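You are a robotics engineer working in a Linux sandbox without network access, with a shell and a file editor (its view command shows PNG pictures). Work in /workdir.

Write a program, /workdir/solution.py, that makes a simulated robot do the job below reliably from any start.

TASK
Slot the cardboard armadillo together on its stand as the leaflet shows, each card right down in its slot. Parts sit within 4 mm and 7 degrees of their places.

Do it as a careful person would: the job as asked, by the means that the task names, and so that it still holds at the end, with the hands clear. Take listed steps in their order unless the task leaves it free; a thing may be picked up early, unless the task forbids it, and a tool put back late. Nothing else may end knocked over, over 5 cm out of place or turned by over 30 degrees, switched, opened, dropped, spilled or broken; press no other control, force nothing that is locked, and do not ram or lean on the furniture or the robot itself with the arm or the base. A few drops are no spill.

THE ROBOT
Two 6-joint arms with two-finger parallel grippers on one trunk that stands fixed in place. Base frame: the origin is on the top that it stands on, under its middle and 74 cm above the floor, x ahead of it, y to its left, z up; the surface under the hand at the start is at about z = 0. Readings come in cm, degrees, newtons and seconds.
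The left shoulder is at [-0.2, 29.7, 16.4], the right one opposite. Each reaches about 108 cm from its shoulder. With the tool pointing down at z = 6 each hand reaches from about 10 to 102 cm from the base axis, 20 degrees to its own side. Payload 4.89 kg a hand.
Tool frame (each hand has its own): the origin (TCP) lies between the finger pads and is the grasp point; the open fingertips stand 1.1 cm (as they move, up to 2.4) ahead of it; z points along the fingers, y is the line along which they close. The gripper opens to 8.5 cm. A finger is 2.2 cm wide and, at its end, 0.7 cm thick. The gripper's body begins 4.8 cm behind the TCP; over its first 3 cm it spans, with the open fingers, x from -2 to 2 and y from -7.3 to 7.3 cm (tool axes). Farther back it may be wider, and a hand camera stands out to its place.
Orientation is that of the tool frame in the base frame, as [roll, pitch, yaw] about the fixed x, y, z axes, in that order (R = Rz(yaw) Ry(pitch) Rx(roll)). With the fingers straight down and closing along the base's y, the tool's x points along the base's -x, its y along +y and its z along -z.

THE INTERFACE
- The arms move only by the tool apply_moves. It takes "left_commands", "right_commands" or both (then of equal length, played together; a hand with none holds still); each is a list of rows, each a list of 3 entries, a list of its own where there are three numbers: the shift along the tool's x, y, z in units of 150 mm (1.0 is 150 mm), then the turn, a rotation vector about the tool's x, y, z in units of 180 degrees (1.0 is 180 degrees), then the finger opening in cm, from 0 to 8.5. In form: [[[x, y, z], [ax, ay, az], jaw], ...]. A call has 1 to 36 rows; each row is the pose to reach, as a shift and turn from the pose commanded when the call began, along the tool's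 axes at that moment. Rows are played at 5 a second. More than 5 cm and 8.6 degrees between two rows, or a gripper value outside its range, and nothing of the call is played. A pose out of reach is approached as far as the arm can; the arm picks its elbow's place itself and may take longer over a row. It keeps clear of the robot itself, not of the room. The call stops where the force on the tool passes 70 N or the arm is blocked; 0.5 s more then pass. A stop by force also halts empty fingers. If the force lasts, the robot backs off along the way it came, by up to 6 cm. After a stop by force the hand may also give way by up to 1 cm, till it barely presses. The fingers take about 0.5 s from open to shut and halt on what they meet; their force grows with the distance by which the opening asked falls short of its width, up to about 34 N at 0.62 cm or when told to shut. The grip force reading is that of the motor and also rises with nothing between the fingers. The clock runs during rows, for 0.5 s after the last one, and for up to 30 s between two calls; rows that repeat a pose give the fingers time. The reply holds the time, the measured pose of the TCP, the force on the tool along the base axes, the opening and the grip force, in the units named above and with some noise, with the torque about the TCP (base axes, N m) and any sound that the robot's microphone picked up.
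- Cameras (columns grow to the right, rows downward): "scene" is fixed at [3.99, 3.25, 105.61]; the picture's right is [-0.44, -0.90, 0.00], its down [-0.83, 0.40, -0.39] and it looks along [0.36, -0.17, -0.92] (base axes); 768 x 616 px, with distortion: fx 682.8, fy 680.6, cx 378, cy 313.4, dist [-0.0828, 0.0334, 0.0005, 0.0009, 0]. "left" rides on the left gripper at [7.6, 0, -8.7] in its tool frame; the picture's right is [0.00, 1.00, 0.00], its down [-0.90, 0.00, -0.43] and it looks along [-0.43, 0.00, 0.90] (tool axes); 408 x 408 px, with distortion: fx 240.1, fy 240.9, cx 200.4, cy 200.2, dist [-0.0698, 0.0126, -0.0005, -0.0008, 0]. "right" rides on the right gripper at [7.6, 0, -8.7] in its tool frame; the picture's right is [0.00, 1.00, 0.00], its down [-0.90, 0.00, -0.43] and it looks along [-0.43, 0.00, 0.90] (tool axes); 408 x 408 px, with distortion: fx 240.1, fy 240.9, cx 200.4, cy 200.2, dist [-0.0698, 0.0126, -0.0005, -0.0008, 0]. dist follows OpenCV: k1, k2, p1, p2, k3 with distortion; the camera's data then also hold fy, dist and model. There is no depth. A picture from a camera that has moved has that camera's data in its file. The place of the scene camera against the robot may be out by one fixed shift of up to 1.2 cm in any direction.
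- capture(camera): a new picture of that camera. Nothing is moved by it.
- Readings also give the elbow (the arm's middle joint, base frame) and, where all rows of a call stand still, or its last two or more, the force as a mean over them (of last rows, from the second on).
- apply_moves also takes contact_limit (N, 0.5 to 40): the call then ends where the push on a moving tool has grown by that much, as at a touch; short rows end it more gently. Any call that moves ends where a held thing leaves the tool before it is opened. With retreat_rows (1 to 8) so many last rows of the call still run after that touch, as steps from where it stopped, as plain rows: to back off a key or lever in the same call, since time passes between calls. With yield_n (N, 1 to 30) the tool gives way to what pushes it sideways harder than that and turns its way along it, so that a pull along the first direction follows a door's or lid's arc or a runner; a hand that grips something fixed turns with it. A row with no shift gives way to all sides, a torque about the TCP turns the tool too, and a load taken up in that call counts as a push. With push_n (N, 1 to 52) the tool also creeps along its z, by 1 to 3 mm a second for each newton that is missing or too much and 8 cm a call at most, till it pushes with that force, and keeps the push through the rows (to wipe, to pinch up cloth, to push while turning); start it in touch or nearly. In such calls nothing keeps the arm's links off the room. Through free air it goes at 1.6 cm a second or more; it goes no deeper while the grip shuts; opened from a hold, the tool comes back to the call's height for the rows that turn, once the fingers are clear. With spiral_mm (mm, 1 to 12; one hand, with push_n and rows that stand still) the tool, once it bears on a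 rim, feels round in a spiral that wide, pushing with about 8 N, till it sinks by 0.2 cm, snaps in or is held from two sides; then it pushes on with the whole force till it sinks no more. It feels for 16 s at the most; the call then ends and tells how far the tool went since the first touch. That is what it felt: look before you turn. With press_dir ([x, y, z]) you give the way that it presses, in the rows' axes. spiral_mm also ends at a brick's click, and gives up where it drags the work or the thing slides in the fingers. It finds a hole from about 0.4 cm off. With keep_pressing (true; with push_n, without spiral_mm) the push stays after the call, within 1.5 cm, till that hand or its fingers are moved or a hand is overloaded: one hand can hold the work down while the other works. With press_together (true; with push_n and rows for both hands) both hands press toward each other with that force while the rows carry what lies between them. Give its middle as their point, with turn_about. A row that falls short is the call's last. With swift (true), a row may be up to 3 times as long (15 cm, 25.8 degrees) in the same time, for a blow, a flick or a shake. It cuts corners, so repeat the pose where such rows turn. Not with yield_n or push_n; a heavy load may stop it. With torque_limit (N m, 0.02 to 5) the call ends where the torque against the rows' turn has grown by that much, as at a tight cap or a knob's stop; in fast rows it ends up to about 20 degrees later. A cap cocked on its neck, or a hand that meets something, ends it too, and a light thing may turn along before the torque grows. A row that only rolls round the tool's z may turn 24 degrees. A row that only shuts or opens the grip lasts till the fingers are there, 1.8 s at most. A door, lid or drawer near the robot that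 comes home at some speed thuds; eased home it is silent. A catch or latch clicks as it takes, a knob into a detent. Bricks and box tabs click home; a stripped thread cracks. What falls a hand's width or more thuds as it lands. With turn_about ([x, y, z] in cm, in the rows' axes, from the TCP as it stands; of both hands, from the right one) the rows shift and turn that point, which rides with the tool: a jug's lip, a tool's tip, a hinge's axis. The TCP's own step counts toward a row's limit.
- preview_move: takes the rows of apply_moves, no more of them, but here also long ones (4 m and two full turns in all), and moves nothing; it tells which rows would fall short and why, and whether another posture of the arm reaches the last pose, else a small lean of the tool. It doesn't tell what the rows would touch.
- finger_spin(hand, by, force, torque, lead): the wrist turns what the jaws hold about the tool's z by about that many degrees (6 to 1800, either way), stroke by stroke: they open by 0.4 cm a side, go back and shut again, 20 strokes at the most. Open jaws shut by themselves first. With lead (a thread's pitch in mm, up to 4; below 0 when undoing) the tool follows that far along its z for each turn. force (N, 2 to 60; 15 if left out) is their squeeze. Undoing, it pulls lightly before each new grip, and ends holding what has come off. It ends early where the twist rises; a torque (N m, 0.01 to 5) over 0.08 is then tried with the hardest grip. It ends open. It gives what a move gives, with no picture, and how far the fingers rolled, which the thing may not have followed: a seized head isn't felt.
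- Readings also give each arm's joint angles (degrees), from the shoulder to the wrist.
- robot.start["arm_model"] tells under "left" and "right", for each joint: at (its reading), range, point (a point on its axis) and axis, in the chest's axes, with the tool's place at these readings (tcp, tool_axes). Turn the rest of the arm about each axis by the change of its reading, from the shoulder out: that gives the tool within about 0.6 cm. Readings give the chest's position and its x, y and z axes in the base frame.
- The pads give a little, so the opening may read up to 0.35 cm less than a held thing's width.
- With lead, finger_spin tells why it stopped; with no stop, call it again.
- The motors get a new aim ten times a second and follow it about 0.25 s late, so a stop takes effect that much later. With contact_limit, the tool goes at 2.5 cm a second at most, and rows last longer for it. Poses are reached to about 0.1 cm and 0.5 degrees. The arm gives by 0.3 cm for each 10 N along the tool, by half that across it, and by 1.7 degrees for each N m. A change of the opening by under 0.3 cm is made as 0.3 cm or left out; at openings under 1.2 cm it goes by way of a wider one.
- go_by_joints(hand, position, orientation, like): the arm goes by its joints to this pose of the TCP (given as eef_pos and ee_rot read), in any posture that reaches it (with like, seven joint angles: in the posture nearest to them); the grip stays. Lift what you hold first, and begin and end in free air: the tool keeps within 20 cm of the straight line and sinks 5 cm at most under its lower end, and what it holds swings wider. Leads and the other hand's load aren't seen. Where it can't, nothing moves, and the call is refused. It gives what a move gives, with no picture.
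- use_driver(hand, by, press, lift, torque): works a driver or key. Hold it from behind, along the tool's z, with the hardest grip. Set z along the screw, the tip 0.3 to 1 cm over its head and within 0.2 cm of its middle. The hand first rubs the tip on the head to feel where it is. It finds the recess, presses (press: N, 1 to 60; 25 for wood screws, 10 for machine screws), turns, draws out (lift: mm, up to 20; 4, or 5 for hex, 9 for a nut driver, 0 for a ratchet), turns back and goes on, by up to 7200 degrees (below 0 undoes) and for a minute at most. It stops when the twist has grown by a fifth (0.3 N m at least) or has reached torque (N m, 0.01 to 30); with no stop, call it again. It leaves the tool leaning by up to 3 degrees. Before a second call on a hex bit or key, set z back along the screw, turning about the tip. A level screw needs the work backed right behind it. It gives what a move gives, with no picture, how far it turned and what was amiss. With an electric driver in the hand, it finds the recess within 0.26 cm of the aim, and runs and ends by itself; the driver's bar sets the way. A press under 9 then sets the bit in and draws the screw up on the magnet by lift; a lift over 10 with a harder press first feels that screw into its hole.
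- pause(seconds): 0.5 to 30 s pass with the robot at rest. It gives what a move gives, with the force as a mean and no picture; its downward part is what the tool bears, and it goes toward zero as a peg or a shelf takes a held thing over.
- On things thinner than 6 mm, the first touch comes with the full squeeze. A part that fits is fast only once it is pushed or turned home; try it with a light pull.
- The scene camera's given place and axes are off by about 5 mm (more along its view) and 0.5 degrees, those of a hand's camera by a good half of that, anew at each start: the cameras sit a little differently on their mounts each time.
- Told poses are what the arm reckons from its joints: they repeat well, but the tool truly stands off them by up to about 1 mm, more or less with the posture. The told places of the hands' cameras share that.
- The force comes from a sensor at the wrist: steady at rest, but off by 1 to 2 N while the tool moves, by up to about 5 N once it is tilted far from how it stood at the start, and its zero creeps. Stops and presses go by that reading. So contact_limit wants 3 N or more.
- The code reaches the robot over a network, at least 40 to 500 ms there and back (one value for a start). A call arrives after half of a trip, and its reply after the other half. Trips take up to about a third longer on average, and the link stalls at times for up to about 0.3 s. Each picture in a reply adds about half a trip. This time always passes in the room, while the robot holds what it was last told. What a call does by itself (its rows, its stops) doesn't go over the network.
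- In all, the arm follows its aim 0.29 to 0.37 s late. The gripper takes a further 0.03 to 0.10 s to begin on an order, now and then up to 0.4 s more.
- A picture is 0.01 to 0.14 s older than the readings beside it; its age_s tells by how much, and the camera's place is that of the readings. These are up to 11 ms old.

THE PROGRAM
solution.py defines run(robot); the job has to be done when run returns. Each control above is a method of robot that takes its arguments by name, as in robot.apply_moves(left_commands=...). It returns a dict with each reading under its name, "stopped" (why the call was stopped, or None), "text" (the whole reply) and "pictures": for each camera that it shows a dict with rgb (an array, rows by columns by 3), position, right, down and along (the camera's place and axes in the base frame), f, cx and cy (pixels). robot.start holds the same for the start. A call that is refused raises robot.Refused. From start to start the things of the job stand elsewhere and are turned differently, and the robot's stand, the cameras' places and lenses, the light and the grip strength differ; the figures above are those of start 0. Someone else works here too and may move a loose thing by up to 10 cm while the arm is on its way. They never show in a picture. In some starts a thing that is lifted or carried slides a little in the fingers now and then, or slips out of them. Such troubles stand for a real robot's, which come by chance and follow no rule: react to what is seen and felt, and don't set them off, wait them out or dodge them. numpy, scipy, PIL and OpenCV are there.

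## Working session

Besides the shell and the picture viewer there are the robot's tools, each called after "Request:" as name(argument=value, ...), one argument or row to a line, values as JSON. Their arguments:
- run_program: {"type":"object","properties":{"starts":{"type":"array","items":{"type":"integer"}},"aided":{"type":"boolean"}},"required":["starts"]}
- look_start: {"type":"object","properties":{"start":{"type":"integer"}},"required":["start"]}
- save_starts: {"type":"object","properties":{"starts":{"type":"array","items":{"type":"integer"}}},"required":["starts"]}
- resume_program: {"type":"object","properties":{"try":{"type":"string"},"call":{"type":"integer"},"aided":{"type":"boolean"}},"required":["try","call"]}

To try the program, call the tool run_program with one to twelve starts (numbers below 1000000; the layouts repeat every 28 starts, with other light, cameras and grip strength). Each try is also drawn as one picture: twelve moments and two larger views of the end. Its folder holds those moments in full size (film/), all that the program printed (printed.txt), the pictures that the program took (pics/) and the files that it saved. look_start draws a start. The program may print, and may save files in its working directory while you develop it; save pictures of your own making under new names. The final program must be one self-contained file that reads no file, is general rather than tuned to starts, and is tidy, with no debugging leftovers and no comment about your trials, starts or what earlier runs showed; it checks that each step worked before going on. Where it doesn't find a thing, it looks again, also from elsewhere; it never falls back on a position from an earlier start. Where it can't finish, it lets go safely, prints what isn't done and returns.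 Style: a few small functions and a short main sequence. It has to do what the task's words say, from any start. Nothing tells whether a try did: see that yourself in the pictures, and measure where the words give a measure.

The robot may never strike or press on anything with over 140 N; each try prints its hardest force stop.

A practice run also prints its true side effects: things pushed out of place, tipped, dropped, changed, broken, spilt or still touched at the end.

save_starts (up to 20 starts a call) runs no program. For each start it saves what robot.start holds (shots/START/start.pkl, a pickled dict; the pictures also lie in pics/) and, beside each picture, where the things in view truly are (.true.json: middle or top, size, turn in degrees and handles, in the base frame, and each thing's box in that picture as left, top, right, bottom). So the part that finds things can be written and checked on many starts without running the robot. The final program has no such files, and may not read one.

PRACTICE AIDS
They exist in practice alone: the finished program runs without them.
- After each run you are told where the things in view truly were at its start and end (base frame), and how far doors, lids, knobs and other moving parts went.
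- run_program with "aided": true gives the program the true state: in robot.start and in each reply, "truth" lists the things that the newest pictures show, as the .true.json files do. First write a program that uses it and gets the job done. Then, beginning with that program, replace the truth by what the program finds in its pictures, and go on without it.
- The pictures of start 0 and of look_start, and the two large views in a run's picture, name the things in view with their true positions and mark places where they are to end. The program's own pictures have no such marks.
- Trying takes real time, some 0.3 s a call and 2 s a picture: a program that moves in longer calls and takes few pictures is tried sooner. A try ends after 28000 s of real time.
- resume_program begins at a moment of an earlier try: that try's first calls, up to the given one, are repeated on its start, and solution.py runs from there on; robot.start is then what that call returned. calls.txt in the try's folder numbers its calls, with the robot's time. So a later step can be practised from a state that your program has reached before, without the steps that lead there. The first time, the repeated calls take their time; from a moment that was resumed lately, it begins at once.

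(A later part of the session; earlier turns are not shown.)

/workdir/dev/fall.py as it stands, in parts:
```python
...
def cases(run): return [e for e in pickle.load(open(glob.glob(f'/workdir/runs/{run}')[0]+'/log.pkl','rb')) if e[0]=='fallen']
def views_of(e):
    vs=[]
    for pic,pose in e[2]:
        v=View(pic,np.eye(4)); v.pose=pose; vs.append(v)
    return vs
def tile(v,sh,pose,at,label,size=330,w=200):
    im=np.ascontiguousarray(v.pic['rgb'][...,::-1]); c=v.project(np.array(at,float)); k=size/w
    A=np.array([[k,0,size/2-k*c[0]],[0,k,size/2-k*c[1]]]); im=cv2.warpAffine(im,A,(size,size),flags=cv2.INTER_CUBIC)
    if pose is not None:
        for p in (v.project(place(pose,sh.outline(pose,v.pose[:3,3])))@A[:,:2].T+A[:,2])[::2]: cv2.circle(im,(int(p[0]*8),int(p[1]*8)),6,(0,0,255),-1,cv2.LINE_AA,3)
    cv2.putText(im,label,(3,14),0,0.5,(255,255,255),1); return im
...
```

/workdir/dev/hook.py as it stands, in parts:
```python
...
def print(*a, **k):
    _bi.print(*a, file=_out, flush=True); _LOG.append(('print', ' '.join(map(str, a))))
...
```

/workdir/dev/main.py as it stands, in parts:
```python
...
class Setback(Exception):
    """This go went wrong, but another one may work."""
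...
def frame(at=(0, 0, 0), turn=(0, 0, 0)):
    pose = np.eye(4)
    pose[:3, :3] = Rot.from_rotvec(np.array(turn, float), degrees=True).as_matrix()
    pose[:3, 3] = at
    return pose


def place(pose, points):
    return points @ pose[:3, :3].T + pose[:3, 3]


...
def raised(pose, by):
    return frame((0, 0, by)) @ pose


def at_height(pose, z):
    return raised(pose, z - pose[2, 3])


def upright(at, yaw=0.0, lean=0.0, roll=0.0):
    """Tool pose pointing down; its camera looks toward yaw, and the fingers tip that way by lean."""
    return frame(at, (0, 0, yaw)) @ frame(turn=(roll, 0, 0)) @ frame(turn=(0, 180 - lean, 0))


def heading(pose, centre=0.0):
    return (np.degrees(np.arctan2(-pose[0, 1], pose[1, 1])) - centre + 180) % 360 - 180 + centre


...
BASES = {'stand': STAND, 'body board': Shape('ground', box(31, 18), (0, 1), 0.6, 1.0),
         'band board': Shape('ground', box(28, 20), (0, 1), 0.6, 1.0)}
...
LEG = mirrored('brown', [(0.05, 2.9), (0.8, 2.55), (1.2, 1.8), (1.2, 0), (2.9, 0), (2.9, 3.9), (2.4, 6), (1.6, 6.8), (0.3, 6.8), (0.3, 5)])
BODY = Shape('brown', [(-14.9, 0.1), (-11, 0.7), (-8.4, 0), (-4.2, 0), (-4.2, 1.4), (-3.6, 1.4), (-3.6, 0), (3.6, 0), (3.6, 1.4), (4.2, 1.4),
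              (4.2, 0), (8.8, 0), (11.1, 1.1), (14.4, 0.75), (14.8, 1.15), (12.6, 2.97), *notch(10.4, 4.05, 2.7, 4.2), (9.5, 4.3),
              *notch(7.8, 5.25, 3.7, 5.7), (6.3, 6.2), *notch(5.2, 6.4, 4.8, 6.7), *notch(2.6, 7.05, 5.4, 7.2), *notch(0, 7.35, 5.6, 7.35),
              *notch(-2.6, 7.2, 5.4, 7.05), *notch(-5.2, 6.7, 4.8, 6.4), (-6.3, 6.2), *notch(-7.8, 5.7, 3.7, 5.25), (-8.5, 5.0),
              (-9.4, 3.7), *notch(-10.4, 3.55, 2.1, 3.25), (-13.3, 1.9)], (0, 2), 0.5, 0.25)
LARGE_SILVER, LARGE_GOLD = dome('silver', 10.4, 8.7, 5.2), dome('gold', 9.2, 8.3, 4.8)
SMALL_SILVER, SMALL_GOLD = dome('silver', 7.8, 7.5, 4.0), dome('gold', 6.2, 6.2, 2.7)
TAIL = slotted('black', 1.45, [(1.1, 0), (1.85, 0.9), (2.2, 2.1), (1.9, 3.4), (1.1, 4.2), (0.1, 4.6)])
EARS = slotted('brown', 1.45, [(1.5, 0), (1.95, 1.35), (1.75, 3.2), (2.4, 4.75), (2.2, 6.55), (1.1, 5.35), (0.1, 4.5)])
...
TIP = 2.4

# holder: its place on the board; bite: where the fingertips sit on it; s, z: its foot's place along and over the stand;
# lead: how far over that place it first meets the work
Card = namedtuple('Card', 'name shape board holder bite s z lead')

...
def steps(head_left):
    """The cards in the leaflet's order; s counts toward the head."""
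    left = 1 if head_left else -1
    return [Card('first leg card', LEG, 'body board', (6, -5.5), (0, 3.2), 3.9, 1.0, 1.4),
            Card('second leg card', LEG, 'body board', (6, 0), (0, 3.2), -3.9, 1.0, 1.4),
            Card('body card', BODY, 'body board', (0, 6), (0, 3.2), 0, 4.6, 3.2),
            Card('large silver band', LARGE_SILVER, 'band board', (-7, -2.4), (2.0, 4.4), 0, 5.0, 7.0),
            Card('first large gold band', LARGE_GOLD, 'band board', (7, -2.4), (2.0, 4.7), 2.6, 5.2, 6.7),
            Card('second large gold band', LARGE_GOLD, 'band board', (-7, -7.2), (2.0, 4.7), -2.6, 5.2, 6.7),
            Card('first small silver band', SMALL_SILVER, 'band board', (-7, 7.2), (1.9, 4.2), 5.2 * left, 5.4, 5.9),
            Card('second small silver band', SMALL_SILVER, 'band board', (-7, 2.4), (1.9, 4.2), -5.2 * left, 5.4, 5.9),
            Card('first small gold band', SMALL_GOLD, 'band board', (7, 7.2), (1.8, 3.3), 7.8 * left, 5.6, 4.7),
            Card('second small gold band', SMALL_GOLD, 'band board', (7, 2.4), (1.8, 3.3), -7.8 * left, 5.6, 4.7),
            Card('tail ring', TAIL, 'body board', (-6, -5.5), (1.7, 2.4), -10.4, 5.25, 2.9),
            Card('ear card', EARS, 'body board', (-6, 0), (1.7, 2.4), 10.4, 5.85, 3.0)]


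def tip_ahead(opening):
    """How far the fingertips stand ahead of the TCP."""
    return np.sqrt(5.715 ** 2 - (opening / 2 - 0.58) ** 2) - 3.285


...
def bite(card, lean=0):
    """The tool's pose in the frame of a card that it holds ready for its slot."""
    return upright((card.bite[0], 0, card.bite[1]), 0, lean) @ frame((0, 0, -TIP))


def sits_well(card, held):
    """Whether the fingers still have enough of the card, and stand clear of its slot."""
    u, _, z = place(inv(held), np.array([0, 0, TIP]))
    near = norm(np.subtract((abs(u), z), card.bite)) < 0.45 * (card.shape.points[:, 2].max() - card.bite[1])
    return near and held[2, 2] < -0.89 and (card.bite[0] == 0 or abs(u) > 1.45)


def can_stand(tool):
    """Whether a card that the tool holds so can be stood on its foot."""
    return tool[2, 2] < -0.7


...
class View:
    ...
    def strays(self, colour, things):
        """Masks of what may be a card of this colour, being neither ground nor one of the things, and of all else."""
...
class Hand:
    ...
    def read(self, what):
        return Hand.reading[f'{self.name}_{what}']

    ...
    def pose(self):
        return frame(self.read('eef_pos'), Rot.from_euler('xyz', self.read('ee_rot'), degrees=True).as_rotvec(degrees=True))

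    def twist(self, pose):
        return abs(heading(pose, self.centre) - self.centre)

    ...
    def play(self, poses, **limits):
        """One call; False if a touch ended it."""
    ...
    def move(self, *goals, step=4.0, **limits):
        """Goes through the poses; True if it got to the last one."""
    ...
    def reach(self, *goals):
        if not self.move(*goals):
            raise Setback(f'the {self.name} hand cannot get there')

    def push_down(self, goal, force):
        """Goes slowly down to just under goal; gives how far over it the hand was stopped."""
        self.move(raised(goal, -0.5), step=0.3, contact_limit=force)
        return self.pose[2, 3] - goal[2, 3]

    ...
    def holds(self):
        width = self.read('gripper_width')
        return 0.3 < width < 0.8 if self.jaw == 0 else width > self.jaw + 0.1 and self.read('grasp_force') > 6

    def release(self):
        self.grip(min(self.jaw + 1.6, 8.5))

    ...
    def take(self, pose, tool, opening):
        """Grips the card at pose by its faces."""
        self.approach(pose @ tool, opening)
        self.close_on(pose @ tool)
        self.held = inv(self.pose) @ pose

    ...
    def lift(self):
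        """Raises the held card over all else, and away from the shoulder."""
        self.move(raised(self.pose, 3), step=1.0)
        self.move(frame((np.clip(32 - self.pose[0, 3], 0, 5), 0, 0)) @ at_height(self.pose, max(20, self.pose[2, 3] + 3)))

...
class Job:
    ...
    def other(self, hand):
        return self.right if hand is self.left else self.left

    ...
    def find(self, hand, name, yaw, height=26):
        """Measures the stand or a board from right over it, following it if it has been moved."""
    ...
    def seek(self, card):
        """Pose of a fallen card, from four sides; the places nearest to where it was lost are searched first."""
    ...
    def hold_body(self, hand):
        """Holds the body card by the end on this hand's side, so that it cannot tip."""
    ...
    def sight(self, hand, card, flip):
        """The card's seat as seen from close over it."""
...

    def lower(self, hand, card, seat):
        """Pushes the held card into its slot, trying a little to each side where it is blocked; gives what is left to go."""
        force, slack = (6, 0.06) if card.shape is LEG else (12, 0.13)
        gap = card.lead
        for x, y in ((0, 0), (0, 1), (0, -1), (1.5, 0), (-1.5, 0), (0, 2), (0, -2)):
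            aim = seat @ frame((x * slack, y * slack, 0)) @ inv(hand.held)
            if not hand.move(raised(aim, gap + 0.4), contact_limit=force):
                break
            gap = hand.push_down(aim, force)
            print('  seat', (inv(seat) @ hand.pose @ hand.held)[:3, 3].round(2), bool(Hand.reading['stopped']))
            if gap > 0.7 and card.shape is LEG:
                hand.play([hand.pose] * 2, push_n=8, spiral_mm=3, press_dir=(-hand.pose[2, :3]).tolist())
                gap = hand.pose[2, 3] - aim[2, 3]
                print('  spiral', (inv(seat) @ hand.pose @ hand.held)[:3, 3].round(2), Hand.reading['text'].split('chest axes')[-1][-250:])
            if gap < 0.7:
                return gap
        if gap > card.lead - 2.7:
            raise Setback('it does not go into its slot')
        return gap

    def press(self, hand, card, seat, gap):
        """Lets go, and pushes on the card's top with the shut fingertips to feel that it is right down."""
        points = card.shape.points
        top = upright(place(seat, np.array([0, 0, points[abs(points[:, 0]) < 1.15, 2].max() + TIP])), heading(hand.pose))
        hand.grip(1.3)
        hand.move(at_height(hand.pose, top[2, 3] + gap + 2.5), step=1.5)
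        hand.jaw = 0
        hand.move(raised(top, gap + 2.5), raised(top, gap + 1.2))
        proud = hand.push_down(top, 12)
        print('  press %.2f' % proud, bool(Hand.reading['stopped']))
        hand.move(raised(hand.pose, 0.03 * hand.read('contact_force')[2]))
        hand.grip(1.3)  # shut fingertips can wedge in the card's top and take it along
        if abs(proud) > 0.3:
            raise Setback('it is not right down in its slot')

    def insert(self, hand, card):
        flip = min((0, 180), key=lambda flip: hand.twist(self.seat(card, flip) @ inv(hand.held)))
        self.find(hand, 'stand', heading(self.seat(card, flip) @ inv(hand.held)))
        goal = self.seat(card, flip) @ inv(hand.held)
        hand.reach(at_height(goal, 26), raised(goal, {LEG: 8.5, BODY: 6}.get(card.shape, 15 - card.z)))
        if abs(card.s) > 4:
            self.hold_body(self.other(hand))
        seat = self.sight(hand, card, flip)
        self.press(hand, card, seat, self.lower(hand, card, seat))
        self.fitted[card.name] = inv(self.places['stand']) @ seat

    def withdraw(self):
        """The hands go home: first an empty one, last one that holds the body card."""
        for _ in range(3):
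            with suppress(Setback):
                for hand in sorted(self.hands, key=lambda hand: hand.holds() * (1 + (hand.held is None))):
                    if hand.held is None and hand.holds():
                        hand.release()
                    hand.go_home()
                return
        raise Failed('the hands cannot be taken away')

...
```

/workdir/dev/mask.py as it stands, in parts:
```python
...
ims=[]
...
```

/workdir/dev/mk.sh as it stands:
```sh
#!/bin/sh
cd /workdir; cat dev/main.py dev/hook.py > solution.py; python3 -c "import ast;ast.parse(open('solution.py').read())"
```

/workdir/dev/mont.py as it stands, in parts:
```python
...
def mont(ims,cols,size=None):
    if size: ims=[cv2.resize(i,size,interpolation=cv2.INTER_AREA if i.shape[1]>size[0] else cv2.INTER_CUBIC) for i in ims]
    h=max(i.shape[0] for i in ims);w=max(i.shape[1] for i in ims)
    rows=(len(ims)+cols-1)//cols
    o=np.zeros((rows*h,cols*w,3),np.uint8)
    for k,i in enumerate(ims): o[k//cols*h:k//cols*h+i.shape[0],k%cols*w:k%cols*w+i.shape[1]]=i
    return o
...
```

Request:
resume_program(
  try="027_start27",
  call=191,
  aided=true,
)

```text
start 27: the program ran to its end; ended at 449 s after 6 calls; force stops 0; side effects: ar band2 is still touched; picture: runs/030_start27/film.png
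truly, at the start (base frame, cm): slotted stand middle [34.5, -10.8, 1.2], turned -6.0 degrees; leg card middle [44.0, 20.0, 4.0], turned -90.0 degrees; leg card middle [44.0, 14.5, 4.0], turned -90.0 degrees; small gold band middle [46.6, -28.0, 3.7], turned -91.0 degrees; small silver band middle [32.5, -32.4, 4.4], turned -91.0 degrees; large gold band middle [46.4, -37.6, 4.8], turned -91.0 degrees; large silver band middle [32.4, -37.2, 5.0], turned -91.0 degrees; large gold band middle [32.3, -42.0, 4.8], turned -91.0 degrees; small silver band middle [32.7, -27.6, 4.4], turned -91.0 degrees; small gold band middle [46.5, -32.8, 3.7], turned -91.0 degrees; ear card middle [32.0, 20.0, 3.9], turned -90.0 degrees; black tail ring middle [32.0, 14.5, 2.9], turned -90.0 degrees; long body card middle [37.9, 26.0, 4.3], turned 180.0 degrees; armadillo leaflet middle [65.0, -7.7, 13.3], turned -90.0 degrees; band board middle [39.5, -35.0, 1.0], turned -91.0 degrees; body board middle [38.0, 20.0, 1.0], turned -90.0 degrees
truly, at the end (base frame, cm): slotted stand middle [34.5, -10.8, 1.2], turned -6.0 degrees; leg card middle [30.6, -10.5, 4.4], turned 174.0 degrees; leg card middle [38.4, -11.3, 4.4], turned 174.0 degrees; small silver band middle [32.5, -32.4, 4.4], turned -92.0 degrees; large gold band middle [37.4, -11.0, 17.0], turned -6.0 degrees; large silver band middle [34.9, -11.0, 11.9], turned -6.0 degrees; large gold band middle [32.3, -42.0, 4.8], turned -91.0 degrees; small silver band middle [32.7, -27.6, 4.4], turned -92.0 degrees; ear card middle [32.0, 20.0, 3.9], turned -90.0 degrees; black tail ring middle [32.0, 14.5, 2.9], turned -90.0 degrees; long body card middle [34.8, -11.0, 10.8], turned 174.0 degrees; armadillo leaflet middle [65.0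, -7.7, 13.3], turned -90.0 degrees; red painting t-shirt middle [36.9, 53.7, 3.2], its own corners (two of the hem, then the upper outer ends) [[36.4, 61.6, 0.1], [37.4, 54.4, 0.1], [27.1, 48.8, 0.1], [44.6, 59.2, 0.1]], the middle of its top edge [34.7, 45.4, 0.5], 21% lying open; band board middle [39.5, -34.9, 1.0], turned -91.0 degrees; body board middle [38.0, 20.0, 1.0], turned -90.0 degrees
start z17.38 F [ 1.  1. -3.] body [34.6, -11.0, 8.3] 174.0 3 stand [([34.5, -10.8, 1.2], 0)] [-2.8  -0.19  5.9 ] 2 STOP
saw 0.5 z17.84 F [0. 0. 0.] body [34.6, -11.0, 8.7] 172.0 1 stand [([34.5, -10.8, 1.2], 0)] [-2.67 -0.38  5.9 ] 2 
saw 1.0 z18.39 F [ 0.  1. -0.] body [34.7, -10.9, 9.3] 171.0 2 stand [([34.5, -10.8, 1.2], 0)] [-2.7  -0.22  5.9 ] 2 
saw 1.4 z18.79 F [0. 1. 0.] body [34.7, -11.1, 9.6] 173.0 1 stand [([34.5, -10.8, 1.2], 0)] [-2.68 -0.33  6.  ] 2 
saw 1.9 z19.31 F [ 0.  0. -0.] body [34.7, -11.1, 10.1] 174.0 2 stand [([34.5, -10.8, 1.2], 0)] [-2.67 -0.38  6.  ] 2 
saw 2.4 z19.74 F [ 1.  0. -0.] body [34.8, -11.0, 10.5] 174.0 3 stand [([34.5, -10.8, 1.2], 0)] [-2.6  -0.17  6.  ] 2 
saw 2.9 z20.23 F [1. 1. 0.] body [34.8, -11.0, 10.8] 174.0 3 stand [([34.5, -10.8, 1.2], 0)] [-2.59 -0.27  6.2 ] 2
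```

Request:
resume_program(
  try="027_start11",
  call=346,
  aided=true,
)

```text
start 11: the program ran to its end; ended at 774 s after 6 calls; force stops 0; side effects: ar band6 is still touched; ar body is still touched; picture: runs/031_start11/film.png
truly, at the start (base frame, cm): slotted stand middle [35.5, -7.3, 1.2], turned -109.0 degrees; leg card middle [39.0, 15.0, 4.0], turned -90.0 degrees; leg card middle [39.0, 9.5, 4.0], turned -90.0 degrees; small gold band middle [41.0, -32.8, 3.7], turned -91.0 degrees; small silver band middle [26.8, -37.3, 4.4], turned -91.0 degrees; large gold band middle [40.7, -42.4, 4.8], turned -91.0 degrees; large silver band middle [26.7, -42.1, 5.0], turned -91.0 degrees; large gold band middle [26.6, -46.8, 4.8], turned -91.0 degrees; small silver band middle [27.0, -32.5, 4.4], turned -91.0 degrees; small gold band middle [40.8, -37.6, 3.7], turned -91.0 degrees; ear card middle [27.0, 15.0, 3.9], turned -90.0 degrees; black tail ring middle [27.0, 9.5, 2.9], turned -90.0 degrees; long body card middle [32.9, 21.0, 4.3], turned -180.0 degrees; armadillo leaflet middle [61.4, -14.1, 13.3], turned -90.0 degrees; yellow duster middle [24.2, -72.8, 1.5], its own corners [[33.6, -79.1, 0.1], [30.9, -64.0, 2.0], [14.4, -68.0, 0.1], [21.9, -83.4, 0.1]], 30% lying open; body board middle [33.0, 15.0, 1.0], turned -90.0 degrees
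truly, at the end (base frame, cm): slotted stand middle [35.7, -7.1, 1.2], turned -109.0 degrees; leg card middle [34.4, -10.9, 4.4], turned -108.0 degrees; leg card middle [36.9, -3.5, 4.4], turned -108.0 degrees; small gold band middle [38.3, 0.6, 9.4], turned -108.0 degrees; small silver band middle [34.3, -11.6, 11.3], turned -108.0 degrees; large gold band middle [35.1, -9.2, 11.2], turned -109.0 degrees; large silver band middle [35.9, -6.7, 10.9], turned -108.0 degrees; large gold band middle [36.7, -4.3, 10.6], turned -108.0 degrees; small silver band middle [37.5, -1.8, 10.2], turned -109.0 degrees; small gold band middle [33.2, -14.7, 14.2], turned -110.0 degrees; ear card middle [27.0, 15.0, 3.9], turned -90.0 degrees; black tail ring middle [27.0, 9.5, 2.9], turned -90.0 degrees; long body card middle [35.9, -6.7, 9.9], turned 72.0 degrees; body board middle [33.0, 15.0, 1.0], turned -90.0 degrees; armadillo leaflet middle [61.4, -14.1, 13.3], turned -90.0 degrees; band board middle [33.8, -39.8, 1.0], turned -91.0 degrees
start z14.15 F [-1.  3. -2.] body [35.7, -7.0, 8.3] 71.0 1 stand [([35.6, -7.1, 1.2], 0)] [-8.   -0.11  3.1 ] 3 STOP
saw 0.5 z14.50 F [-1.  2.  2.] body [35.8, -7.0, 8.5] 72.0 0 stand [([35.7, -7.1, 1.2], 0)] [-8.16  0.19  3.2 ] 3 
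saw 1.0 z15.18 F [-1.  1.  2.] body [35.8, -7.0, 8.9] 72.0 2 stand [([35.7, -7.1, 1.2], 0)] [-8.16  0.19  3.5 ] 3 
saw 1.4 z15.57 F [-0.  2.  2.] body [35.8, -6.9, 9.1] 72.0 3 stand [([35.7, -7.1, 1.2], 0)] [-8.22  0.06  3.7 ] 3 
saw 1.9 z16.07 F [-0.  1.  2.] body [35.9, -6.8, 9.4] 72.0 4 stand [([35.7, -7.1, 1.2], 0)] [-8.25  0.16  3.9 ] 3 
saw 2.4 z16.58 F [-0.  3.  2.] body [35.9, -6.8, 9.6] 72.0 5 stand [([35.7, -7.1, 1.2], 0)] [-8.35  0.13  4.2 ] 3 
saw 2.9 z17.04 F [-1.  1.  3.] body [35.9, -6.7, 9.9] 72.0 6 stand [([35.7, -7.1, 1.2], 0)] [-8.44  0.1   4.3 ] 3
```

```bash
cd /workdir
python3 - <<'E'
p='/workdir/dev/main.py'
s=open(p).read()
def rep(a,b):
    global s
    assert s.count(a)==1,(s.count(a),a)
    s=s.replace(a,b)
rep('''# holder: its place on the board; bite: where the fingertips sit on it; s, z: its foot's place along and over the stand;
# lead: how far over that place it first meets the work
Card = namedtuple('Card', 'name shape board holder bite s z lead')''','''# holder: its place on the board; s, z: its foot's place along and over the stand. The rest are heights over the foot:
# bite: of the fingertips that hold it; lead: of the work that it goes into; clear: the lowest that fingertips may go there
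Card = namedtuple('Card', 'name shape board holder s z bite lead clear')''')
a=s.index("    return [Card('first leg card'"); b=s.index('def tip_ahead')
s=s[:a]+'''    return [Card('first leg card', LEG, 'body board', (6, -5.5), 3.9, 1.0, 3.2, 1.4, 1.6),
            Card('second leg card', LEG, 'body board', (6, 0), -3.9, 1.0, 3.2, 1.4, 1.6),
            Card('body card', BODY, 'body board', (0, 6), 0, 4.6, 3.2, 3.2, 0),
            Card('large silver band', LARGE_SILVER, 'band board', (-7, -2.4), 0, 5.0, 6.3, 7.0, 7.2),
            Card('first large gold band', LARGE_GOLD, 'band board', (7, -2.4), 2.6, 5.2, 6.0, 6.7, 6.9),
            Card('second large gold band', LARGE_GOLD, 'band board', (-7, -7.2), -2.6, 5.2, 6.0, 6.7, 6.9),
            Card('first small silver band', SMALL_SILVER, 'band board', (-7, 7.2), 5.2 * left, 5.4, 5.4, 5.9, 6.3),
            Card('second small silver band', SMALL_SILVER, 'band board', (-7, 2.4), -5.2 * left, 5.4, 5.4, 5.9, 6.3),
            Card('first small gold band', SMALL_GOLD, 'band board', (7, 7.2), 7.8 * left, 5.6, 4.4, 4.7, 5.3),
            Card('second small gold band', SMALL_GOLD, 'band board', (7, 2.4), -7.8 * left, 5.6, 4.4, 4.7, 5.3),
            Card('tail ring', TAIL, 'body board', (-6, -5.5), -10.4, 5.25, 3.2, 2.9, 3.75),
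            Card('ear card', EARS, 'body board', (-6, 0), 10.4, 5.85, 3.1, 3.0, 3.65)]


'''+s[b:]
rep('''    """The tool's pose in the frame of a card that it holds ready for its slot."""
    return upright((card.bite[0], 0, card.bite[1]), 0, lean) @ frame((0, 0, -TIP))''','''    """The tool's pose in the frame of a card that it holds ready for its slot: over its middle, so that it hangs straight."""
    return upright((0, 0, card.bite), 0, lean) @ frame((0, 0, -TIP))


def fingertips(held):
    """Where the fingertips are, in the frame of the held card."""
    return place(inv(held), np.array([0, 0, TIP]))''')
a=s.index('    """Whether the fingers still have enough of the card'); b=s.index('def can_stand')
s=s[:a]+'''    """Whether the fingers have the card by its middle, and enough of it but not too much."""
    u, _, z = fingertips(held)
    return abs(u) < 0.6 and -0.25 < z - card.bite < 0.45 * (card.shape.points[:, 2].max() - card.bite) and held[2, 2] < -0.8


'''+s[b:]
rep("at_height(self.pose, max(20, self.pose[2, 3] + 3)))","at_height(self.pose, max(22, self.pose[2, 3] + 3)))")
a=s.index('    def lower(self, hand, card, seat):'); b=s.index('    def press(self')
s=s[:a]+'''    def lower(self, hand, card, seat):
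        """Pushes the held card into its slot as far as the fingers may go, trying to each side where it is blocked."""
        force, slack = (6, 0.06) if card.shape is LEG else (12, 0.13)
        last = max(0, card.clear + 0.5 - fingertips(hand.held)[2])
        gap = min(card.lead, (inv(seat) @ hand.pose @ hand.held)[2, 3])
        for x, y in ((0, 0), (0, 1), (0, -1), (2, 0), (-2, 0), (0, 2), (0, -2), (4, 0), (-4, 0), (6, 0), (-6, 0)):
            aim = seat @ frame((x * slack, y * slack, 0)) @ inv(hand.held)
            hand.move(raised(aim, gap + 0.3), contact_limit=force)
            gap = last + hand.push_down(raised(aim, last), force)
            print('  seat', (inv(seat) @ hand.pose @ hand.held)[:3, 3].round(2), round(last - 0.5, 2), bool(Hand.reading['stopped']))
            if gap > 0.7 and card.shape is LEG:
                hand.play([hand.pose] * 2, push_n=8, spiral_mm=3, press_dir=(-hand.pose[2, :3]).tolist())
                gap = hand.pose[2, 3] - aim[2, 3]
                print('  spiral', (inv(seat) @ hand.pose @ hand.held)[:3, 3].round(2), Hand.reading['text'].split('chest axes')[-1][-250:])
            if gap < max(0.7, last - 0.2):
                return gap
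            if self.body is not None and not self.other(hand).holds():
                with suppress(Setback):
                    self.hold_body(self.other(hand))
        if self.body is None or gap > card.lead - 0.7:
            raise Setback('it does not go into its slot')
        return gap  # the notch pinches it by now: pulled up, it would take the body card along

'''+s[b:]
a=s.index('    def insert(self, hand, card):'); b=s.index('    def withdraw(self)')
s=s[:a]+'''    def put_in(self, hand, card, flip):
        if abs(card.s) > 4:
            self.hold_body(self.other(hand))
        seat = self.sight(hand, card, flip)
        self.press(hand, card, seat, self.lower(hand, card, seat))
        self.fitted[card.name] = inv(self.places['stand']) @ seat

    def insert(self, hand, card):
        flip = min((0, 180), key=lambda flip: hand.twist(self.seat(card, flip) @ inv(hand.held)))
        self.find(hand, 'stand', heading(self.seat(card, flip) @ inv(hand.held)))
        goal = self.seat(card, flip) @ inv(hand.held)
        hand.reach(at_height(goal, 26), raised(goal, {LEG: 8.5, BODY: 6}.get(card.shape, 15 - card.z)))
        self.put_in(hand, card, flip)

'''+s[b:]
open(p,'w').write(s)
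E
grep -n "bite\[" dev/main.py; grep -n "def retrieve" -A18 dev/main.py
```

```text
784:    def retrieve(self, hand, card, tried):
785-        """Gets a fallen card into the hand, or at least to a better place."""
786-        pose = self.seek(card)
787-        picker, grip, taker = self.choose(hand, card, pose, tried)
788-        if Hand.spot[2] > 7 and self.body is not None:
789-            self.hold_body(self.other(picker))
790-        if grip.width > 1:
791-            picker.pinch(pose, grip)
792-        else:
793-            picker.take(pose, grip.tool, 1.4)
794-        self.draw_out(picker, card)
795-        if taker is not None:
796-            self.hand_over(picker, hand, taker)
797-        elif picker is not hand or not can_stand(grip.tool):
798-            self.lay_down(picker, card)
799-
800-    def inspect(self, hand, card):
801-        """Measures the card's pose in the hand, as the other hand's camera sees it beside the finger pads."""
802-        eye = self.other(hand)
```

```bash
cd /workdir; python3 - <<'E'
p='/workdir/dev/main.py'
s=open(p).read()
def rep(a,b):
    global s
    assert s.count(a)==1,(s.count(a),a)
    s=s.replace(a,b)
rep('''            if gap < max(0.7, last - 0.2):
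                return gap
            if self.body is not None and not self.other(hand).holds():
                with suppress(Setback):
                    self.hold_body(self.other(hand))
        if self.body is None or gap > card.lead - 0.7:
            raise Setback('it does not go into its slot')
        return gap  # the notch pinches it by now: pulled up, it would take the body card along
''','''            if gap < max(0.7, last - 0.2):
                return gap
            if gap > card.lead + 0.7:
                break
            if self.body is not None and not self.other(hand).holds():
                self.hold_body(self.other(hand))
        if gap > card.lead - 2.7:
            raise Setback('it does not go into its slot')
        return gap
''')
rep('''    def put_in(self, hand, card, flip):
        if abs(card.s) > 4:
            self.hold_body(self.other(hand))
        seat = self.sight(hand, card, flip)
        self.press(hand, card, seat, self.lower(hand, card, seat))
        self.fitted[card.name] = inv(self.places['stand']) @ seat

    def insert(self, hand, card):
        flip = min((0, 180), key=lambda flip: hand.twist(self.seat(card, flip) @ inv(hand.held)))
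        self.find(hand, 'stand', heading(self.seat(card, flip) @ inv(hand.held)))
        goal = self.seat(card, flip) @ inv(hand.held)
        hand.reach(at_height(goal, 26), raised(goal, {LEG: 8.5, BODY: 6}.get(card.shape, 15 - card.z)))
        self.put_in(hand, card, flip)
''','''    def pinched(self, card, pose):
        """Whether the card stands in its notch, where it cannot be pulled up without taking the body card along."""
        x, y, z = (inv(self.seat(card, 0)) @ pose)[:3, 3]
        return self.body is not None and abs(x) < 1.5 and abs(y) < 0.45 and z < card.lead - 0.7 and pose[2, 2] > 0.95

    def put_in(self, hand, card, flip):
        try:
            if abs(card.s) > 4:
                self.hold_body(self.other(hand))
            seat = self.sight(hand, card, flip)
            self.press(hand, card, seat, self.lower(hand, card, seat))
            self.fitted[card.name] = inv(self.places['stand']) @ seat
        finally:
            if hand.held is not None and self.pinched(card, hand.pose @ hand.held):
                hand.release()

    def insert(self, hand, card):
        flip = min((0, 180), key=lambda flip: hand.twist(self.seat(card, flip) @ inv(hand.held)))
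        self.find(hand, 'stand', heading(self.seat(card, flip) @ inv(hand.held)))
        goal = self.seat(card, flip) @ inv(hand.held)
        hand.reach(at_height(goal, 26), raised(goal, {LEG: 8.5, BODY: 6}.get(card.shape, 15 - card.z)))
        self.put_in(hand, card, flip)

    def resume(self, hand, card, pose):
        """Takes a card that stands part way down its notch, and goes on from there."""
        flip = min((0, 180), key=lambda flip: hand.twist(self.seat(card, flip) @ bite(card)))
        offset = inv(self.seat(card, flip)) @ pose
        tool = raised(bite(card), max(0, card.clear - card.bite - offset[2, 3]))
        hand.take(pose @ frame(turn=(0, 0, 180 * (offset[0, 0] < 0))), tool, 1.4)
        self.put_in(hand, card, flip)
''')
rep('''        pose = self.seek(card)
        picker, grip, taker''','''        pose = self.seek(card)
        if self.pinched(card, pose):
            return self.resume(hand, card, pose)
        picker, grip, taker''')
open(p,'w').write(s)
E
sed -i 's/z=float(re.search(r.\\\[(.\*?)\\\].,l)\[1\].split()\[2\])$/z=float(re.search(r"\\[(.*?)\\]",l)[1].split()[2]); w=l.split("]")[1].split(); z=0 if len(w)>1 and z<max(0.3,float(w[0])+0.2) else z/' dev/drep.py; grep -n "z=float" dev/drep.py; sh dev/mk.sh
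```

```text
29:            z=float(re.search(r"\[(.*?)\]",l)[1].split()[2]); w=l.split("]")[1].split(); z=0 if len(w)>1 and z<max(0.3,float(w[0])+0.2) else z
```

Request:
run_program(
  starts=[11,27,22,24],
  aided=true,
)

```text
start 11: the program ran to its end; ended at 894 s after 414 calls; force stops 0; side effects: none; picture: runs/032_start11/film.png
truly, at the start (base frame, cm): slotted stand middle [35.5, -7.3, 1.2], turned -109.0 degrees; leg card middle [39.0, 15.0, 4.0], turned -90.0 degrees; leg card middle [39.0, 9.5, 4.0], turned -90.0 degrees; small gold band middle [41.0, -32.8, 3.7], turned -91.0 degrees; small silver band middle [26.8, -37.3, 4.4], turned -91.0 degrees; large gold band middle [40.7, -42.4, 4.8], turned -91.0 degrees; large silver band middle [26.7, -42.1, 5.0], turned -91.0 degrees; large gold band middle [26.6, -46.8, 4.8], turned -91.0 degrees; small silver band middle [27.0, -32.5, 4.4], turned -91.0 degrees; small gold band middle [40.8, -37.6, 3.7], turned -91.0 degrees; ear card middle [27.0, 15.0, 3.9], turned -90.0 degrees; black tail ring middle [27.0, 9.5, 2.9], turned -90.0 degrees; long body card middle [32.9, 21.0, 4.3], turned -180.0 degrees; armadillo leaflet middle [61.4, -14.1, 13.3], turned -90.0 degrees; yellow duster middle [24.2, -72.8, 1.5], its own corners [[33.6, -79.1, 0.1], [30.9, -64.0, 2.0], [14.4, -68.0, 0.1], [21.9, -83.4, 0.1]], 30% lying open; body board middle [33.0, 15.0, 1.0], turned -90.0 degrees
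truly, at the end (base frame, cm): slotted stand middle [35.6, -7.3, 1.2], turned -109.0 degrees; leg card middle [34.4, -10.9, 4.4], turned -109.0 degrees; leg card middle [36.9, -3.5, 4.4], turned -109.0 degrees; small gold band middle [38.1, 0.2, 8.7], turned -108.0 degrees; small silver band middle [34.0, -12.2, 9.1], turned -108.0 degrees; large gold band middle [34.8, -9.7, 9.3], turned -108.0 degrees; large silver band middle [35.6, -7.3, 9.3], turned -108.0 degrees; large gold band middle [36.4, -4.7, 9.3], turned -108.0 degrees; small silver band middle [37.3, -2.3, 9.2], turned -109.0 degrees; small gold band middle [33.1, -14.6, 8.7], turned -108.0 degrees; ear card middle [32.3, -17.2, 9.1], turned -108.0 degrees; black tail ring middle [38.9, 2.8, 7.5], turned -108.0 degrees; long body card middle [35.6, -7.1, 8.3], turned 72.0 degrees; red painting t-shirt middle [31.9, 48.7, 3.2], its own corners (two of the hem, then the upper outer ends) [[31.4, 56.6, 0.1], [32.4, 49.4, 0.1], [22.1, 43.8, 0.1], [39.6, 54.2, 0.1]], the middle of its top edge [29.7, 40.4, 0.5], 21% lying open; band board middle [33.8, -39.8, 1.0], turned -91.0 degrees; yellow duster middle [24.2, -72.8, 1.5], its own corners [[33.6, -79.1, 0.1], [30.9, -64.0, 2.0], [14.4, -68.0, 0.1], [21.9, -83.4, 0.1]], 30% lying open

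start 27: the program ran to its end; ended at 1050 s after 432 calls; force stops 0; side effects: none; picture: runs/032_start27/film.png
truly, at the start (base frame, cm): slotted stand middle [34.5, -10.8, 1.2], turned -6.0 degrees; leg card middle [44.0, 20.0, 4.0], turned -90.0 degrees; leg card middle [44.0, 14.5, 4.0], turned -90.0 degrees; small gold band middle [46.6, -28.0, 3.7], turned -91.0 degrees; small silver band middle [32.5, -32.4, 4.4], turned -91.0 degrees; large gold band middle [46.4, -37.6, 4.8], turned -91.0 degrees; large silver band middle [32.4, -37.2, 5.0], turned -91.0 degrees; large gold band middle [32.3, -42.0, 4.8], turned -91.0 degrees; small silver band middle [32.7, -27.6, 4.4], turned -91.0 degrees; small gold band middle [46.5, -32.8, 3.7], turned -91.0 degrees; ear card middle [32.0, 20.0, 3.9], turned -90.0 degrees; black tail ring middle [32.0, 14.5, 2.9], turned -90.0 degrees; long body card middle [37.9, 26.0, 4.3], turned 180.0 degrees; armadillo leaflet middle [65.0, -7.7, 13.3], turned -90.0 degrees; band board middle [39.5, -35.0, 1.0], turned -91.0 degrees; body board middle [38.0, 20.0, 1.0], turned -90.0 degrees
truly, at the end (base frame, cm): slotted stand middle [34.5, -10.8, 1.2], turned -6.0 degrees; leg card middle [30.6, -10.3, 4.4], turned 174.0 degrees; small gold band middle [26.7, -9.9, 8.7], turned 173.0 degrees; small silver band middle [39.7, -11.3, 9.1], turned -6.0 degrees; large gold band middle [37.1, -11.0, 9.3], turned -6.0 degrees; large silver band middle [34.5, -10.8, 9.3], turned -6.0 degrees; large gold band middle [31.9, -10.5, 9.3], turned -6.0 degrees; small silver band middle [29.3, -10.2, 9.2], turned 174.0 degrees; small gold band middle [42.2, -11.6, 8.7], turned -6.0 degrees; ear card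 middle [44.9, -11.9, 9.1], turned -10.0 degrees; black tail ring middle [24.1, -9.6, 7.5], turned -7.0 degrees; long body card middle [34.4, -10.8, 8.3], turned 174.0 degrees; red painting t-shirt middle [36.9, 53.7, 3.2], its own corners (two of the hem, then the upper outer ends) [[36.4, 61.6, 0.1], [37.4, 54.4, 0.1], [27.1, 48.8, 0.1], [44.6, 59.2, 0.1]], the middle of its top edge [34.7, 45.4, 0.5], 21% lying open; yellow duster middle [29.2, -67.8, 1.5], its own corners [[38.6, -74.1, 0.1], [35.9, -59.1, 2.0], [19.4, -63.0, 0.1], [26.9, -78.4, 0.1]], 30% lying open; band board middle [39.5, -34.9, 1.0], turned -92.0 degrees

start 22: the program ran to its end; ended at 1043 s after 471 calls; force stops 0; side effects: none; picture: runs/032_start22/film.png
truly, at the start (base frame, cm): slotted stand middle [34.3, -0.5, 1.2], turned -88.0 degrees; leg card middle [44.0, 30.0, 4.0], turned -90.0 degrees; leg card middle [44.0, 24.5, 4.0], turned -90.0 degrees; small gold band middle [46.4, -17.5, 3.7], turned -92.0 degrees; small silver band middle [32.3, -21.9, 4.4], turned -92.0 degrees; large gold band middle [46.2, -27.1, 4.8], turned -92.0 degrees; large silver band middle [32.2, -26.7, 5.0], turned -92.0 degrees; large gold band middle [32.1, -31.5, 4.8], turned -92.0 degrees; small silver band middle [32.4, -17.1, 4.4], turned -92.0 degrees; small gold band middle [46.3, -22.3, 3.7], turned -92.0 degrees; ear card middle [32.0, 30.0, 3.9], turned -90.0 degrees; black tail ring middle [32.0, 24.5, 2.9], turned -90.0 degrees; long body card middle [37.9, 36.0, 4.3], turned -180.0 degrees; armadillo leaflet middle [66.4, 0.5, 13.3], turned -89.0 degrees; band board middle [39.2, -24.5, 1.0], turned -92.0 degrees; body board middle [38.0, 30.0, 1.0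], turned -90.0 degrees
truly, at the end (base frame, cm): slotted stand middle [34.3, -0.5, 1.2], turned -89.0 degrees; leg card middle [34.2, 3.4, 4.4], turned -89.0 degrees; leg card middle [34.4, -4.4, 4.4], turned -88.0 degrees; small gold band middle [34.1, 7.3, 8.7], turned -88.0 degrees; small silver band middle [34.5, -5.7, 9.1], turned -88.0 degrees; large gold band middle [34.4, -3.2, 9.3], turned -88.0 degrees; large silver band middle [34.3, -0.5, 9.3], turned -88.0 degrees; large gold band middle [34.2, 2.1, 9.3], turned -88.0 degrees; small silver band middle [34.2, 4.7, 9.1], turned -88.0 degrees; small gold band middle [34.5, -8.3, 8.7], turned -88.0 degrees; ear card middle [34.6, -11.0, 9.1], turned -88.0 degrees; black tail ring middle [34.0, 10.0, 7.5], turned -88.0 degrees; long body card middle [34.3, -0.4, 8.3], turned 92.0 degrees; red painting t-shirt middle [36.9, 63.7, 3.2], its own corners (two of the hem, then the upper outer ends) [[36.4, 71.6, 0.1], [37.4, 64.4, 0.1], [27.1, 58.8, 0.1], [44.6, 69.2, 0.1]], the middle of its top edge [34.7, 55.4, 0.5], 21% lying open; yellow duster middle [29.2, -57.8, 1.5], its own corners [[38.6, -64.1, 0.1], [35.9, -49.0, 2.0], [19.4, -53.0, 0.1], [26.9, -68.4, 0.1]], 30% lying open; body board middle [38.0, 30.1, 1.0], turned -89.0 degrees

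start 24: the program ran to its end; ended at 942 s after 433 calls; force stops 0; side effects: none; picture: runs/032_start24/film.png
truly, at the start (base frame, cm): slotted stand middle [28.9, -6.1, 1.2], turned -124.0 degrees; leg card middle [34.0, 20.0, 4.0], turned -90.0 degrees; leg card middle [34.0, 14.5, 4.0], turned -90.0 degrees; small gold band middle [36.3, -25.2, 3.7], turned -90.0 degrees; small silver band middle [22.3, -30.0, 4.4], turned -90.0 degrees; large gold band middle [36.3, -34.8, 4.8], turned -90.0 degrees; large silver band middle [22.3, -34.8, 5.0], turned -90.0 degrees; large gold band middle [22.3, -39.6, 4.8], turned -90.0 degrees; small silver band middle [22.3, -25.2, 4.4], turned -90.0 degrees; small gold band middle [36.3, -30.0, 3.7], turned -90.0 degrees; ear card middle [22.0, 20.0, 3.9], turned -90.0 degrees; black tail ring middle [22.0, 14.5, 2.9], turned -90.0 degrees; long body card middle [27.9, 26.0, 4.3], turned -180.0 degrees; armadillo leaflet middle [56.0, -7.0, 13.3], turned -90.0 degrees; band board middle [29.3, -32.4, 1.0], turned -90.0 degrees; body board middle [28.0, 20.0, 1.0], turned -90.0 degrees
truly, at the end (base frame, cm): slotted stand middle [28.9, -6.1, 1.2], turned -123.0 degrees; leg card middle [26.8, -9.3, 4.4], turned -123.0 degrees; leg card middle [31.1, -2.8, 4.4], turned -123.0 degrees; small gold band middle [33.3, 0.4, 8.7], turned -124.0 degrees; small silver band middle [26.1, -10.4, 9.1], turned -124.0 degrees; large gold band middle [27.5, -8.2, 9.3], turned -124.0 degrees; large silver band middle [29.0, -6.1, 9.3], turned -124.0 degrees; large gold band middle [30.4, -3.9, 9.3], turned -123.0 degrees; small silver band middle [31.8, -1.8, 9.1], turned 56.0 degrees; small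 gold band middle [24.6, -12.6, 8.7], turned -124.0 degrees; ear card middle [23.2, -14.8, 9.1], turned -124.0 degrees; black tail ring middle [34.8, 2.7, 7.5], turned -124.0 degrees; long body card middle [29.0, -6.0, 8.3], turned 56.0 degrees; band board middle [29.3, -32.5, 1.0], turned -90.0 degrees; yellow duster middle [19.2, -67.8, 1.5], its own corners [[28.6, -74.1, 0.1], [25.9, -59.0, 2.0], [9.4, -63.0, 0.1], [16.9, -78.4, 0.1]], 30% lying open
```

```bash
cd /workdir; python3 dev/drep.py 032 | grep -v "^ [A-Z]*[lr] @[0-9]* ok$"; python3 dev/slides.py 032 | head -80; grep -v "locate\|^cal" runs/032_start24/out.txt | cut -c1-100 | head -90
```

```text
== 032_start11
 SLCl @73 F0.82(39,15,3.9 t90) p228:0lF ok
 LSBr @144 B5.5 ok
 FLGBr @177 H0.95,0.15,-0.51,-0.4 ok
 SLGBr @203 ok <reach@226>
 SSSBr @262 ok <reach@290>
== 032_start22
 FSSBl @204 F0.36(29,-18,2.3 t32) F0.76(32,-17,3.5 t90) F0.41(28,-18,0.2 t0) F0.46(32,-16,3.5 t78) F0.62(32,-17,3.9 t86) F0.83(32,-17,3.5 t90) p264:1lF H0.92,0.04,-0.96,1.0 ok
 FSGBl @326 F0.89(46,-18,3.0 t90) p179:0lF ok
 TRl @410 H0.67,0.13,-0.58,0.1 B1.4 ok
== 032_start24
 BCl @99 B0.5 ok
 FSSBl @209 F0.85(36,13,1.9 t26) F0.89(36,12,2.0 t27) p306:12rEH t-0.06 P7.78/7.81 ok
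== 032_start27
 LSBr @125 H0.92,0.11,-0.7,0.2 ok
 TRl @328 F0.64(23,9,0.6 t12) F0.85(23,9,0.8 t0) p1741:3rEH t-0.48 P4.26/4.35 B0.9 ok
032_start11
   78 leg card LOST ['lift', 'pick']
   154 large silver band SLID [ 0.1  -0.05  0.28] t=318 ['find', 'insert']
   183 large gold band SLID [-0.08  0.03  0.51] t=378 ['inspect', 'advance']
   213 large gold band SLID [0.02 0.04 0.56] t=445 ['find', 'insert']
032_start22
   161 large gold band SLID [0.01 0.08 0.74] t=316 ['find', 'insert']
   208 small silver band LOST ['lift', 'pick']
   265 small silver band SLID [0.02 0.02 0.88] t=578 ['draw_out', 'retrieve']
   330 small gold band LOST ['lift', 'pick']
   416 black tail ring SLID [-0.05 -0.05  0.6 ] t=919 ['inspect', 'advance']
032_start24
   111 long body card SLID [0.06 0.03 0.52] t=218 ['reach', 'insert']
   192 large gold band SLID [-0.24  0.07  0.62] t=386 ['reach', 'insert']
   215 small silver band LOST ['inspect', 'advance']
   253 small silver band SLID [ 0.01 -0.    0.36] t=536 ['go_home', 'withdraw']
   383 black tail ring SLID [-0.02  0.04  0.22] t=831 ['find', 'insert']
032_start27
   131 large silver band SLID [0.06 0.06 0.53] t=285 ['inspect', 'advance']
   161 large gold band SLID [-0.05  0.06  0.5 ] t=357 ['find', 'insert']
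   210 small silver band SLID [ 0.05 -0.01  0.24] t=470 ['inspect', 'advance']
   214 small silver band SLID [-0.02  0.06  0.42] t=484 ['find', 'insert']
   276 small gold band SLID [0.03 0.04 0.25] t=640 ['find', 'insert']
   338 black tail ring LOST ['find', 'insert']
first leg card left lean 0
  held share 0.83 [0.06 0.03] 0.1
  seat [ 0.   -0.01  0.07] -0.5 True
  press -0.05 False
second leg card left lean 0
  held share 0.85 [0.07 0.07] 0.1
  seat [0.05 0.02 0.04] -0.5 True
  press -0.05 True
body card left lean 0
  held share 0.74 [0.06 0.05] 0.2
  seat [-0.02  0.05  0.54] -0.5 True
  press 0.02 True
large silver band right lean -25
  held share 0.86 [0.1  0.11] -0.1
  body share 0.73 [ 0.   -0.03] -0.04
  seat [ 0.03 -0.02  1.05] 0.96 False
  press -0.09 False
first large gold band right lean 0
  held share 0.96 [0.15 0.09] 0.0
  body share 0.75 [-0.    0.03] -0.05
  seat [ 0.03 -0.    1.09] 1.0 False
  press -0.10 False
second large gold band right lean -15
  held share 0.92 [0.15 0.1 ] 0.0
  body share 0.69 [-0.    0.08] 0.32
  seat [ 0.02 -0.03  1.03] 1.0 False
  press -0.02 True
first small silver band left lean -25
   NOTE inspect heard: thud
first small silver band: it slipped out of the fingers
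   STOP stopped in row 1 (left hand): the held thing left the tool; the commanded pose is now the me
   NOTE go_home stopped in row 1 (left hand): the held thing left the tool; the commanded pose is no
  fallen share 0.85 [36.44 12.52  1.91] tilt 26 score 0.64
  fallen share 0.89 [36.48 12.49  1.99] tilt 27 score 0.66
  plans 306:12rEH
  touch -0.06
  pinched 7.78 7.81 17.4
  held share 0.96 [ 0.02 -0.34] -0.4
  body share 0.73 [ 0.   -0.01] -0.02
  seat [0.06 0.08 0.56] 0.52 False
  press -0.10 False
second small silver band right lean -15
  held share 0.91 [ 0.08 -0.15] -0.2
  body share 0.74 [-0.    0.07] 0.07
  seat [-0.02  0.04  0.76] 0.72 False
  press -0.07 False
first small gold band left lean 0
  held share 0.96 [0.08 0.02] 0.0
  body share 0.81 [ 0.   -0.04] 0.2
  seat [-0.02  0.03  1.03] 0.93 False
  press -0.12 False
second small gold band right lean 0
  held share 0.94 [0.13 0.09] 0.2
  body share 0.87 [-0.    0.04] -0.51
  seat [-0.04  0.01  1.  ] 0.99 False
  press -0.11 False
tail ring left lean 0
  held share 0.74 [0.1  0.06] -0.5
  body share 0.78 [0.   0.01] 0.4
  seat [-0.02  0.01  0.66] 0.63 False
  press -0.20 False
ear card right lean -15
  held share 0.87 [0.13 0.14] 0.2
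  body share 0.76 [-0.   -0.01] -0.54
  seat [ 0.05 -0.    0.7 ] 0.69 False
  press 0.10 True
```

```bash
cd /workdir; grep -A8 "^large silver" runs/032_start11/out.txt | grep -v locate; grep "fallen" runs/032_start22/out.txt; grep -A9 "^tail" runs/032_start22/out.txt | grep -v locate;  grep -A19 "^tail" runs/032_start27/out.txt | grep -v locate | cut -c1-100; cat dev/mask.py | head -20; cd dev; python3 - <<'E'
from fall import *
C=cases('032_start22'); ims=[]
e=C[0]; vs=views_of(e); T=[((BASES[n] if n in BASES else getattr(M,n)),p) for n,p in e[4]]
for v in vs: ims.append(tile(v,SMALL_SILVER,e[5][0],(32.4,-17.1,4),''))
for v in vs:
    v.pic=dict(v.pic); v.pic['rgb']=(np.dstack([v.strays('silver',T)[0],v.mat,v.blue])*255).astype(np.uint8); ims.append(tile(v,SMALL_SILVER,e[5][0],(32.4,-17.1,4),''))
cv2.imwrite('/workdir/view/a.png',mont(ims,4))
E
```

```text
large silver band right lean -15
  held share 0.92 [0.07 0.07] -0.1
  body share 0.76 [-0.    0.03] -0.12
  seat [0.07 0.06 5.48] 0.93 True
  seat [0.06 0.11 1.09] 0.93 False
  press -0.09 False
first large gold band right lean 0
  fallen share 0.36 [ 28.51 -18.25   2.28] tilt 32 score 0.29
  fallen share 0.76 [ 32.32 -17.35   3.53] tilt 90 score 0.28
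  fallen share 0.41 [ 28.29 -18.34   0.25] tilt 0 score 0.29
  fallen share 0.46 [ 32.08 -16.21   3.49] tilt 78 score 0.19
  fallen share 0.62 [ 32.46 -17.2    3.91] tilt 86 score 0.31
  fallen share 0.83 [ 32.32 -17.37   3.53] tilt 90 score 0.30
  fallen share 0.89 [ 46.28 -17.68   3.01] tilt 90 score 0.40
tail ring left lean 0
  held share 0.67 [ 0.13 -0.58] 0.1
  body share 0.90 [0.   0.04] 0.16
  seat [0.06 0.01 1.38] -0.03 True
  seat [-0.01  0.15 -0.02] -0.03 False
  press -0.22 False
ear card right lean 0
  held share 0.89 [-0.04  0.01] 0.1
tail ring left lean 0
  held share 0.80 [0.15 0.05] -0.5
   STOP stopped in row 8 (left hand): the held thing left the tool; the commanded pose is now the me
   NOTE find heard: thud
tail ring: it slipped out of the fingers
  fallen share 0.64 [23.41  9.17  0.63] tilt 12 score 0.72
  fallen share 0.85 [23.24  9.17  0.85] tilt 0 score 0.85
  plans 1741:3rEH
  touch -0.48
  pinched 4.26 4.35 18.9
  held share 0.80 [ 0.06 -0.08] 1.0
  body share 0.99 [ 0.   -0.02] -0.42
  seat [-0.03  0.08  0.93] 0.42 True
  seat [-0.03  0.16  0.6 ] 0.42 False
  press -0.23 False
ear card right lean 0
  held share 0.83 [0.11 0.18] -0.2
  body share 0.85 [-0.   -0.06] 0.07
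  seat [ 0.02 -0.03  0.69] 0.66 False
  press 0.12 True
"""mask.py RUN:idx ... : stray masks"""
import sys; sys.path.insert(0,'/workdir/dev')
from t_fall import *
ims=[]
for a in sys.argv[1:]:
    run,i=a.split(':'); L=pickle.load(open(f'/workdir/runs/{run}/log.pkl','rb'))
    lx=[t['centre'][0] for c in L if c[0]=='call' for t in c[3].get('truth',[]) if 'leaflet' in t['name']][:1]
    e=cases(run)[int(i)]+tuple(lx)
    for v in views_of(e)[:4]:
        m=v.strays(getattr(M,e[1]).colour,things_of(e))[0]>0; im=v.pic['rgb'][...,::-1].copy(); im[m]=im[m]//2+np.uint8((127,0,127)); ims.append(cv2.resize(im,(330,330),interpolation=cv2.INTER_AREA))
cv2.imwrite('/workdir/view/a.png',mont(ims,len(ims)//(len(sys.argv)-1)))Traceback (most recent call last):
  File "<stdin>", line 3, in <module>
IndexError: list index out of range
```

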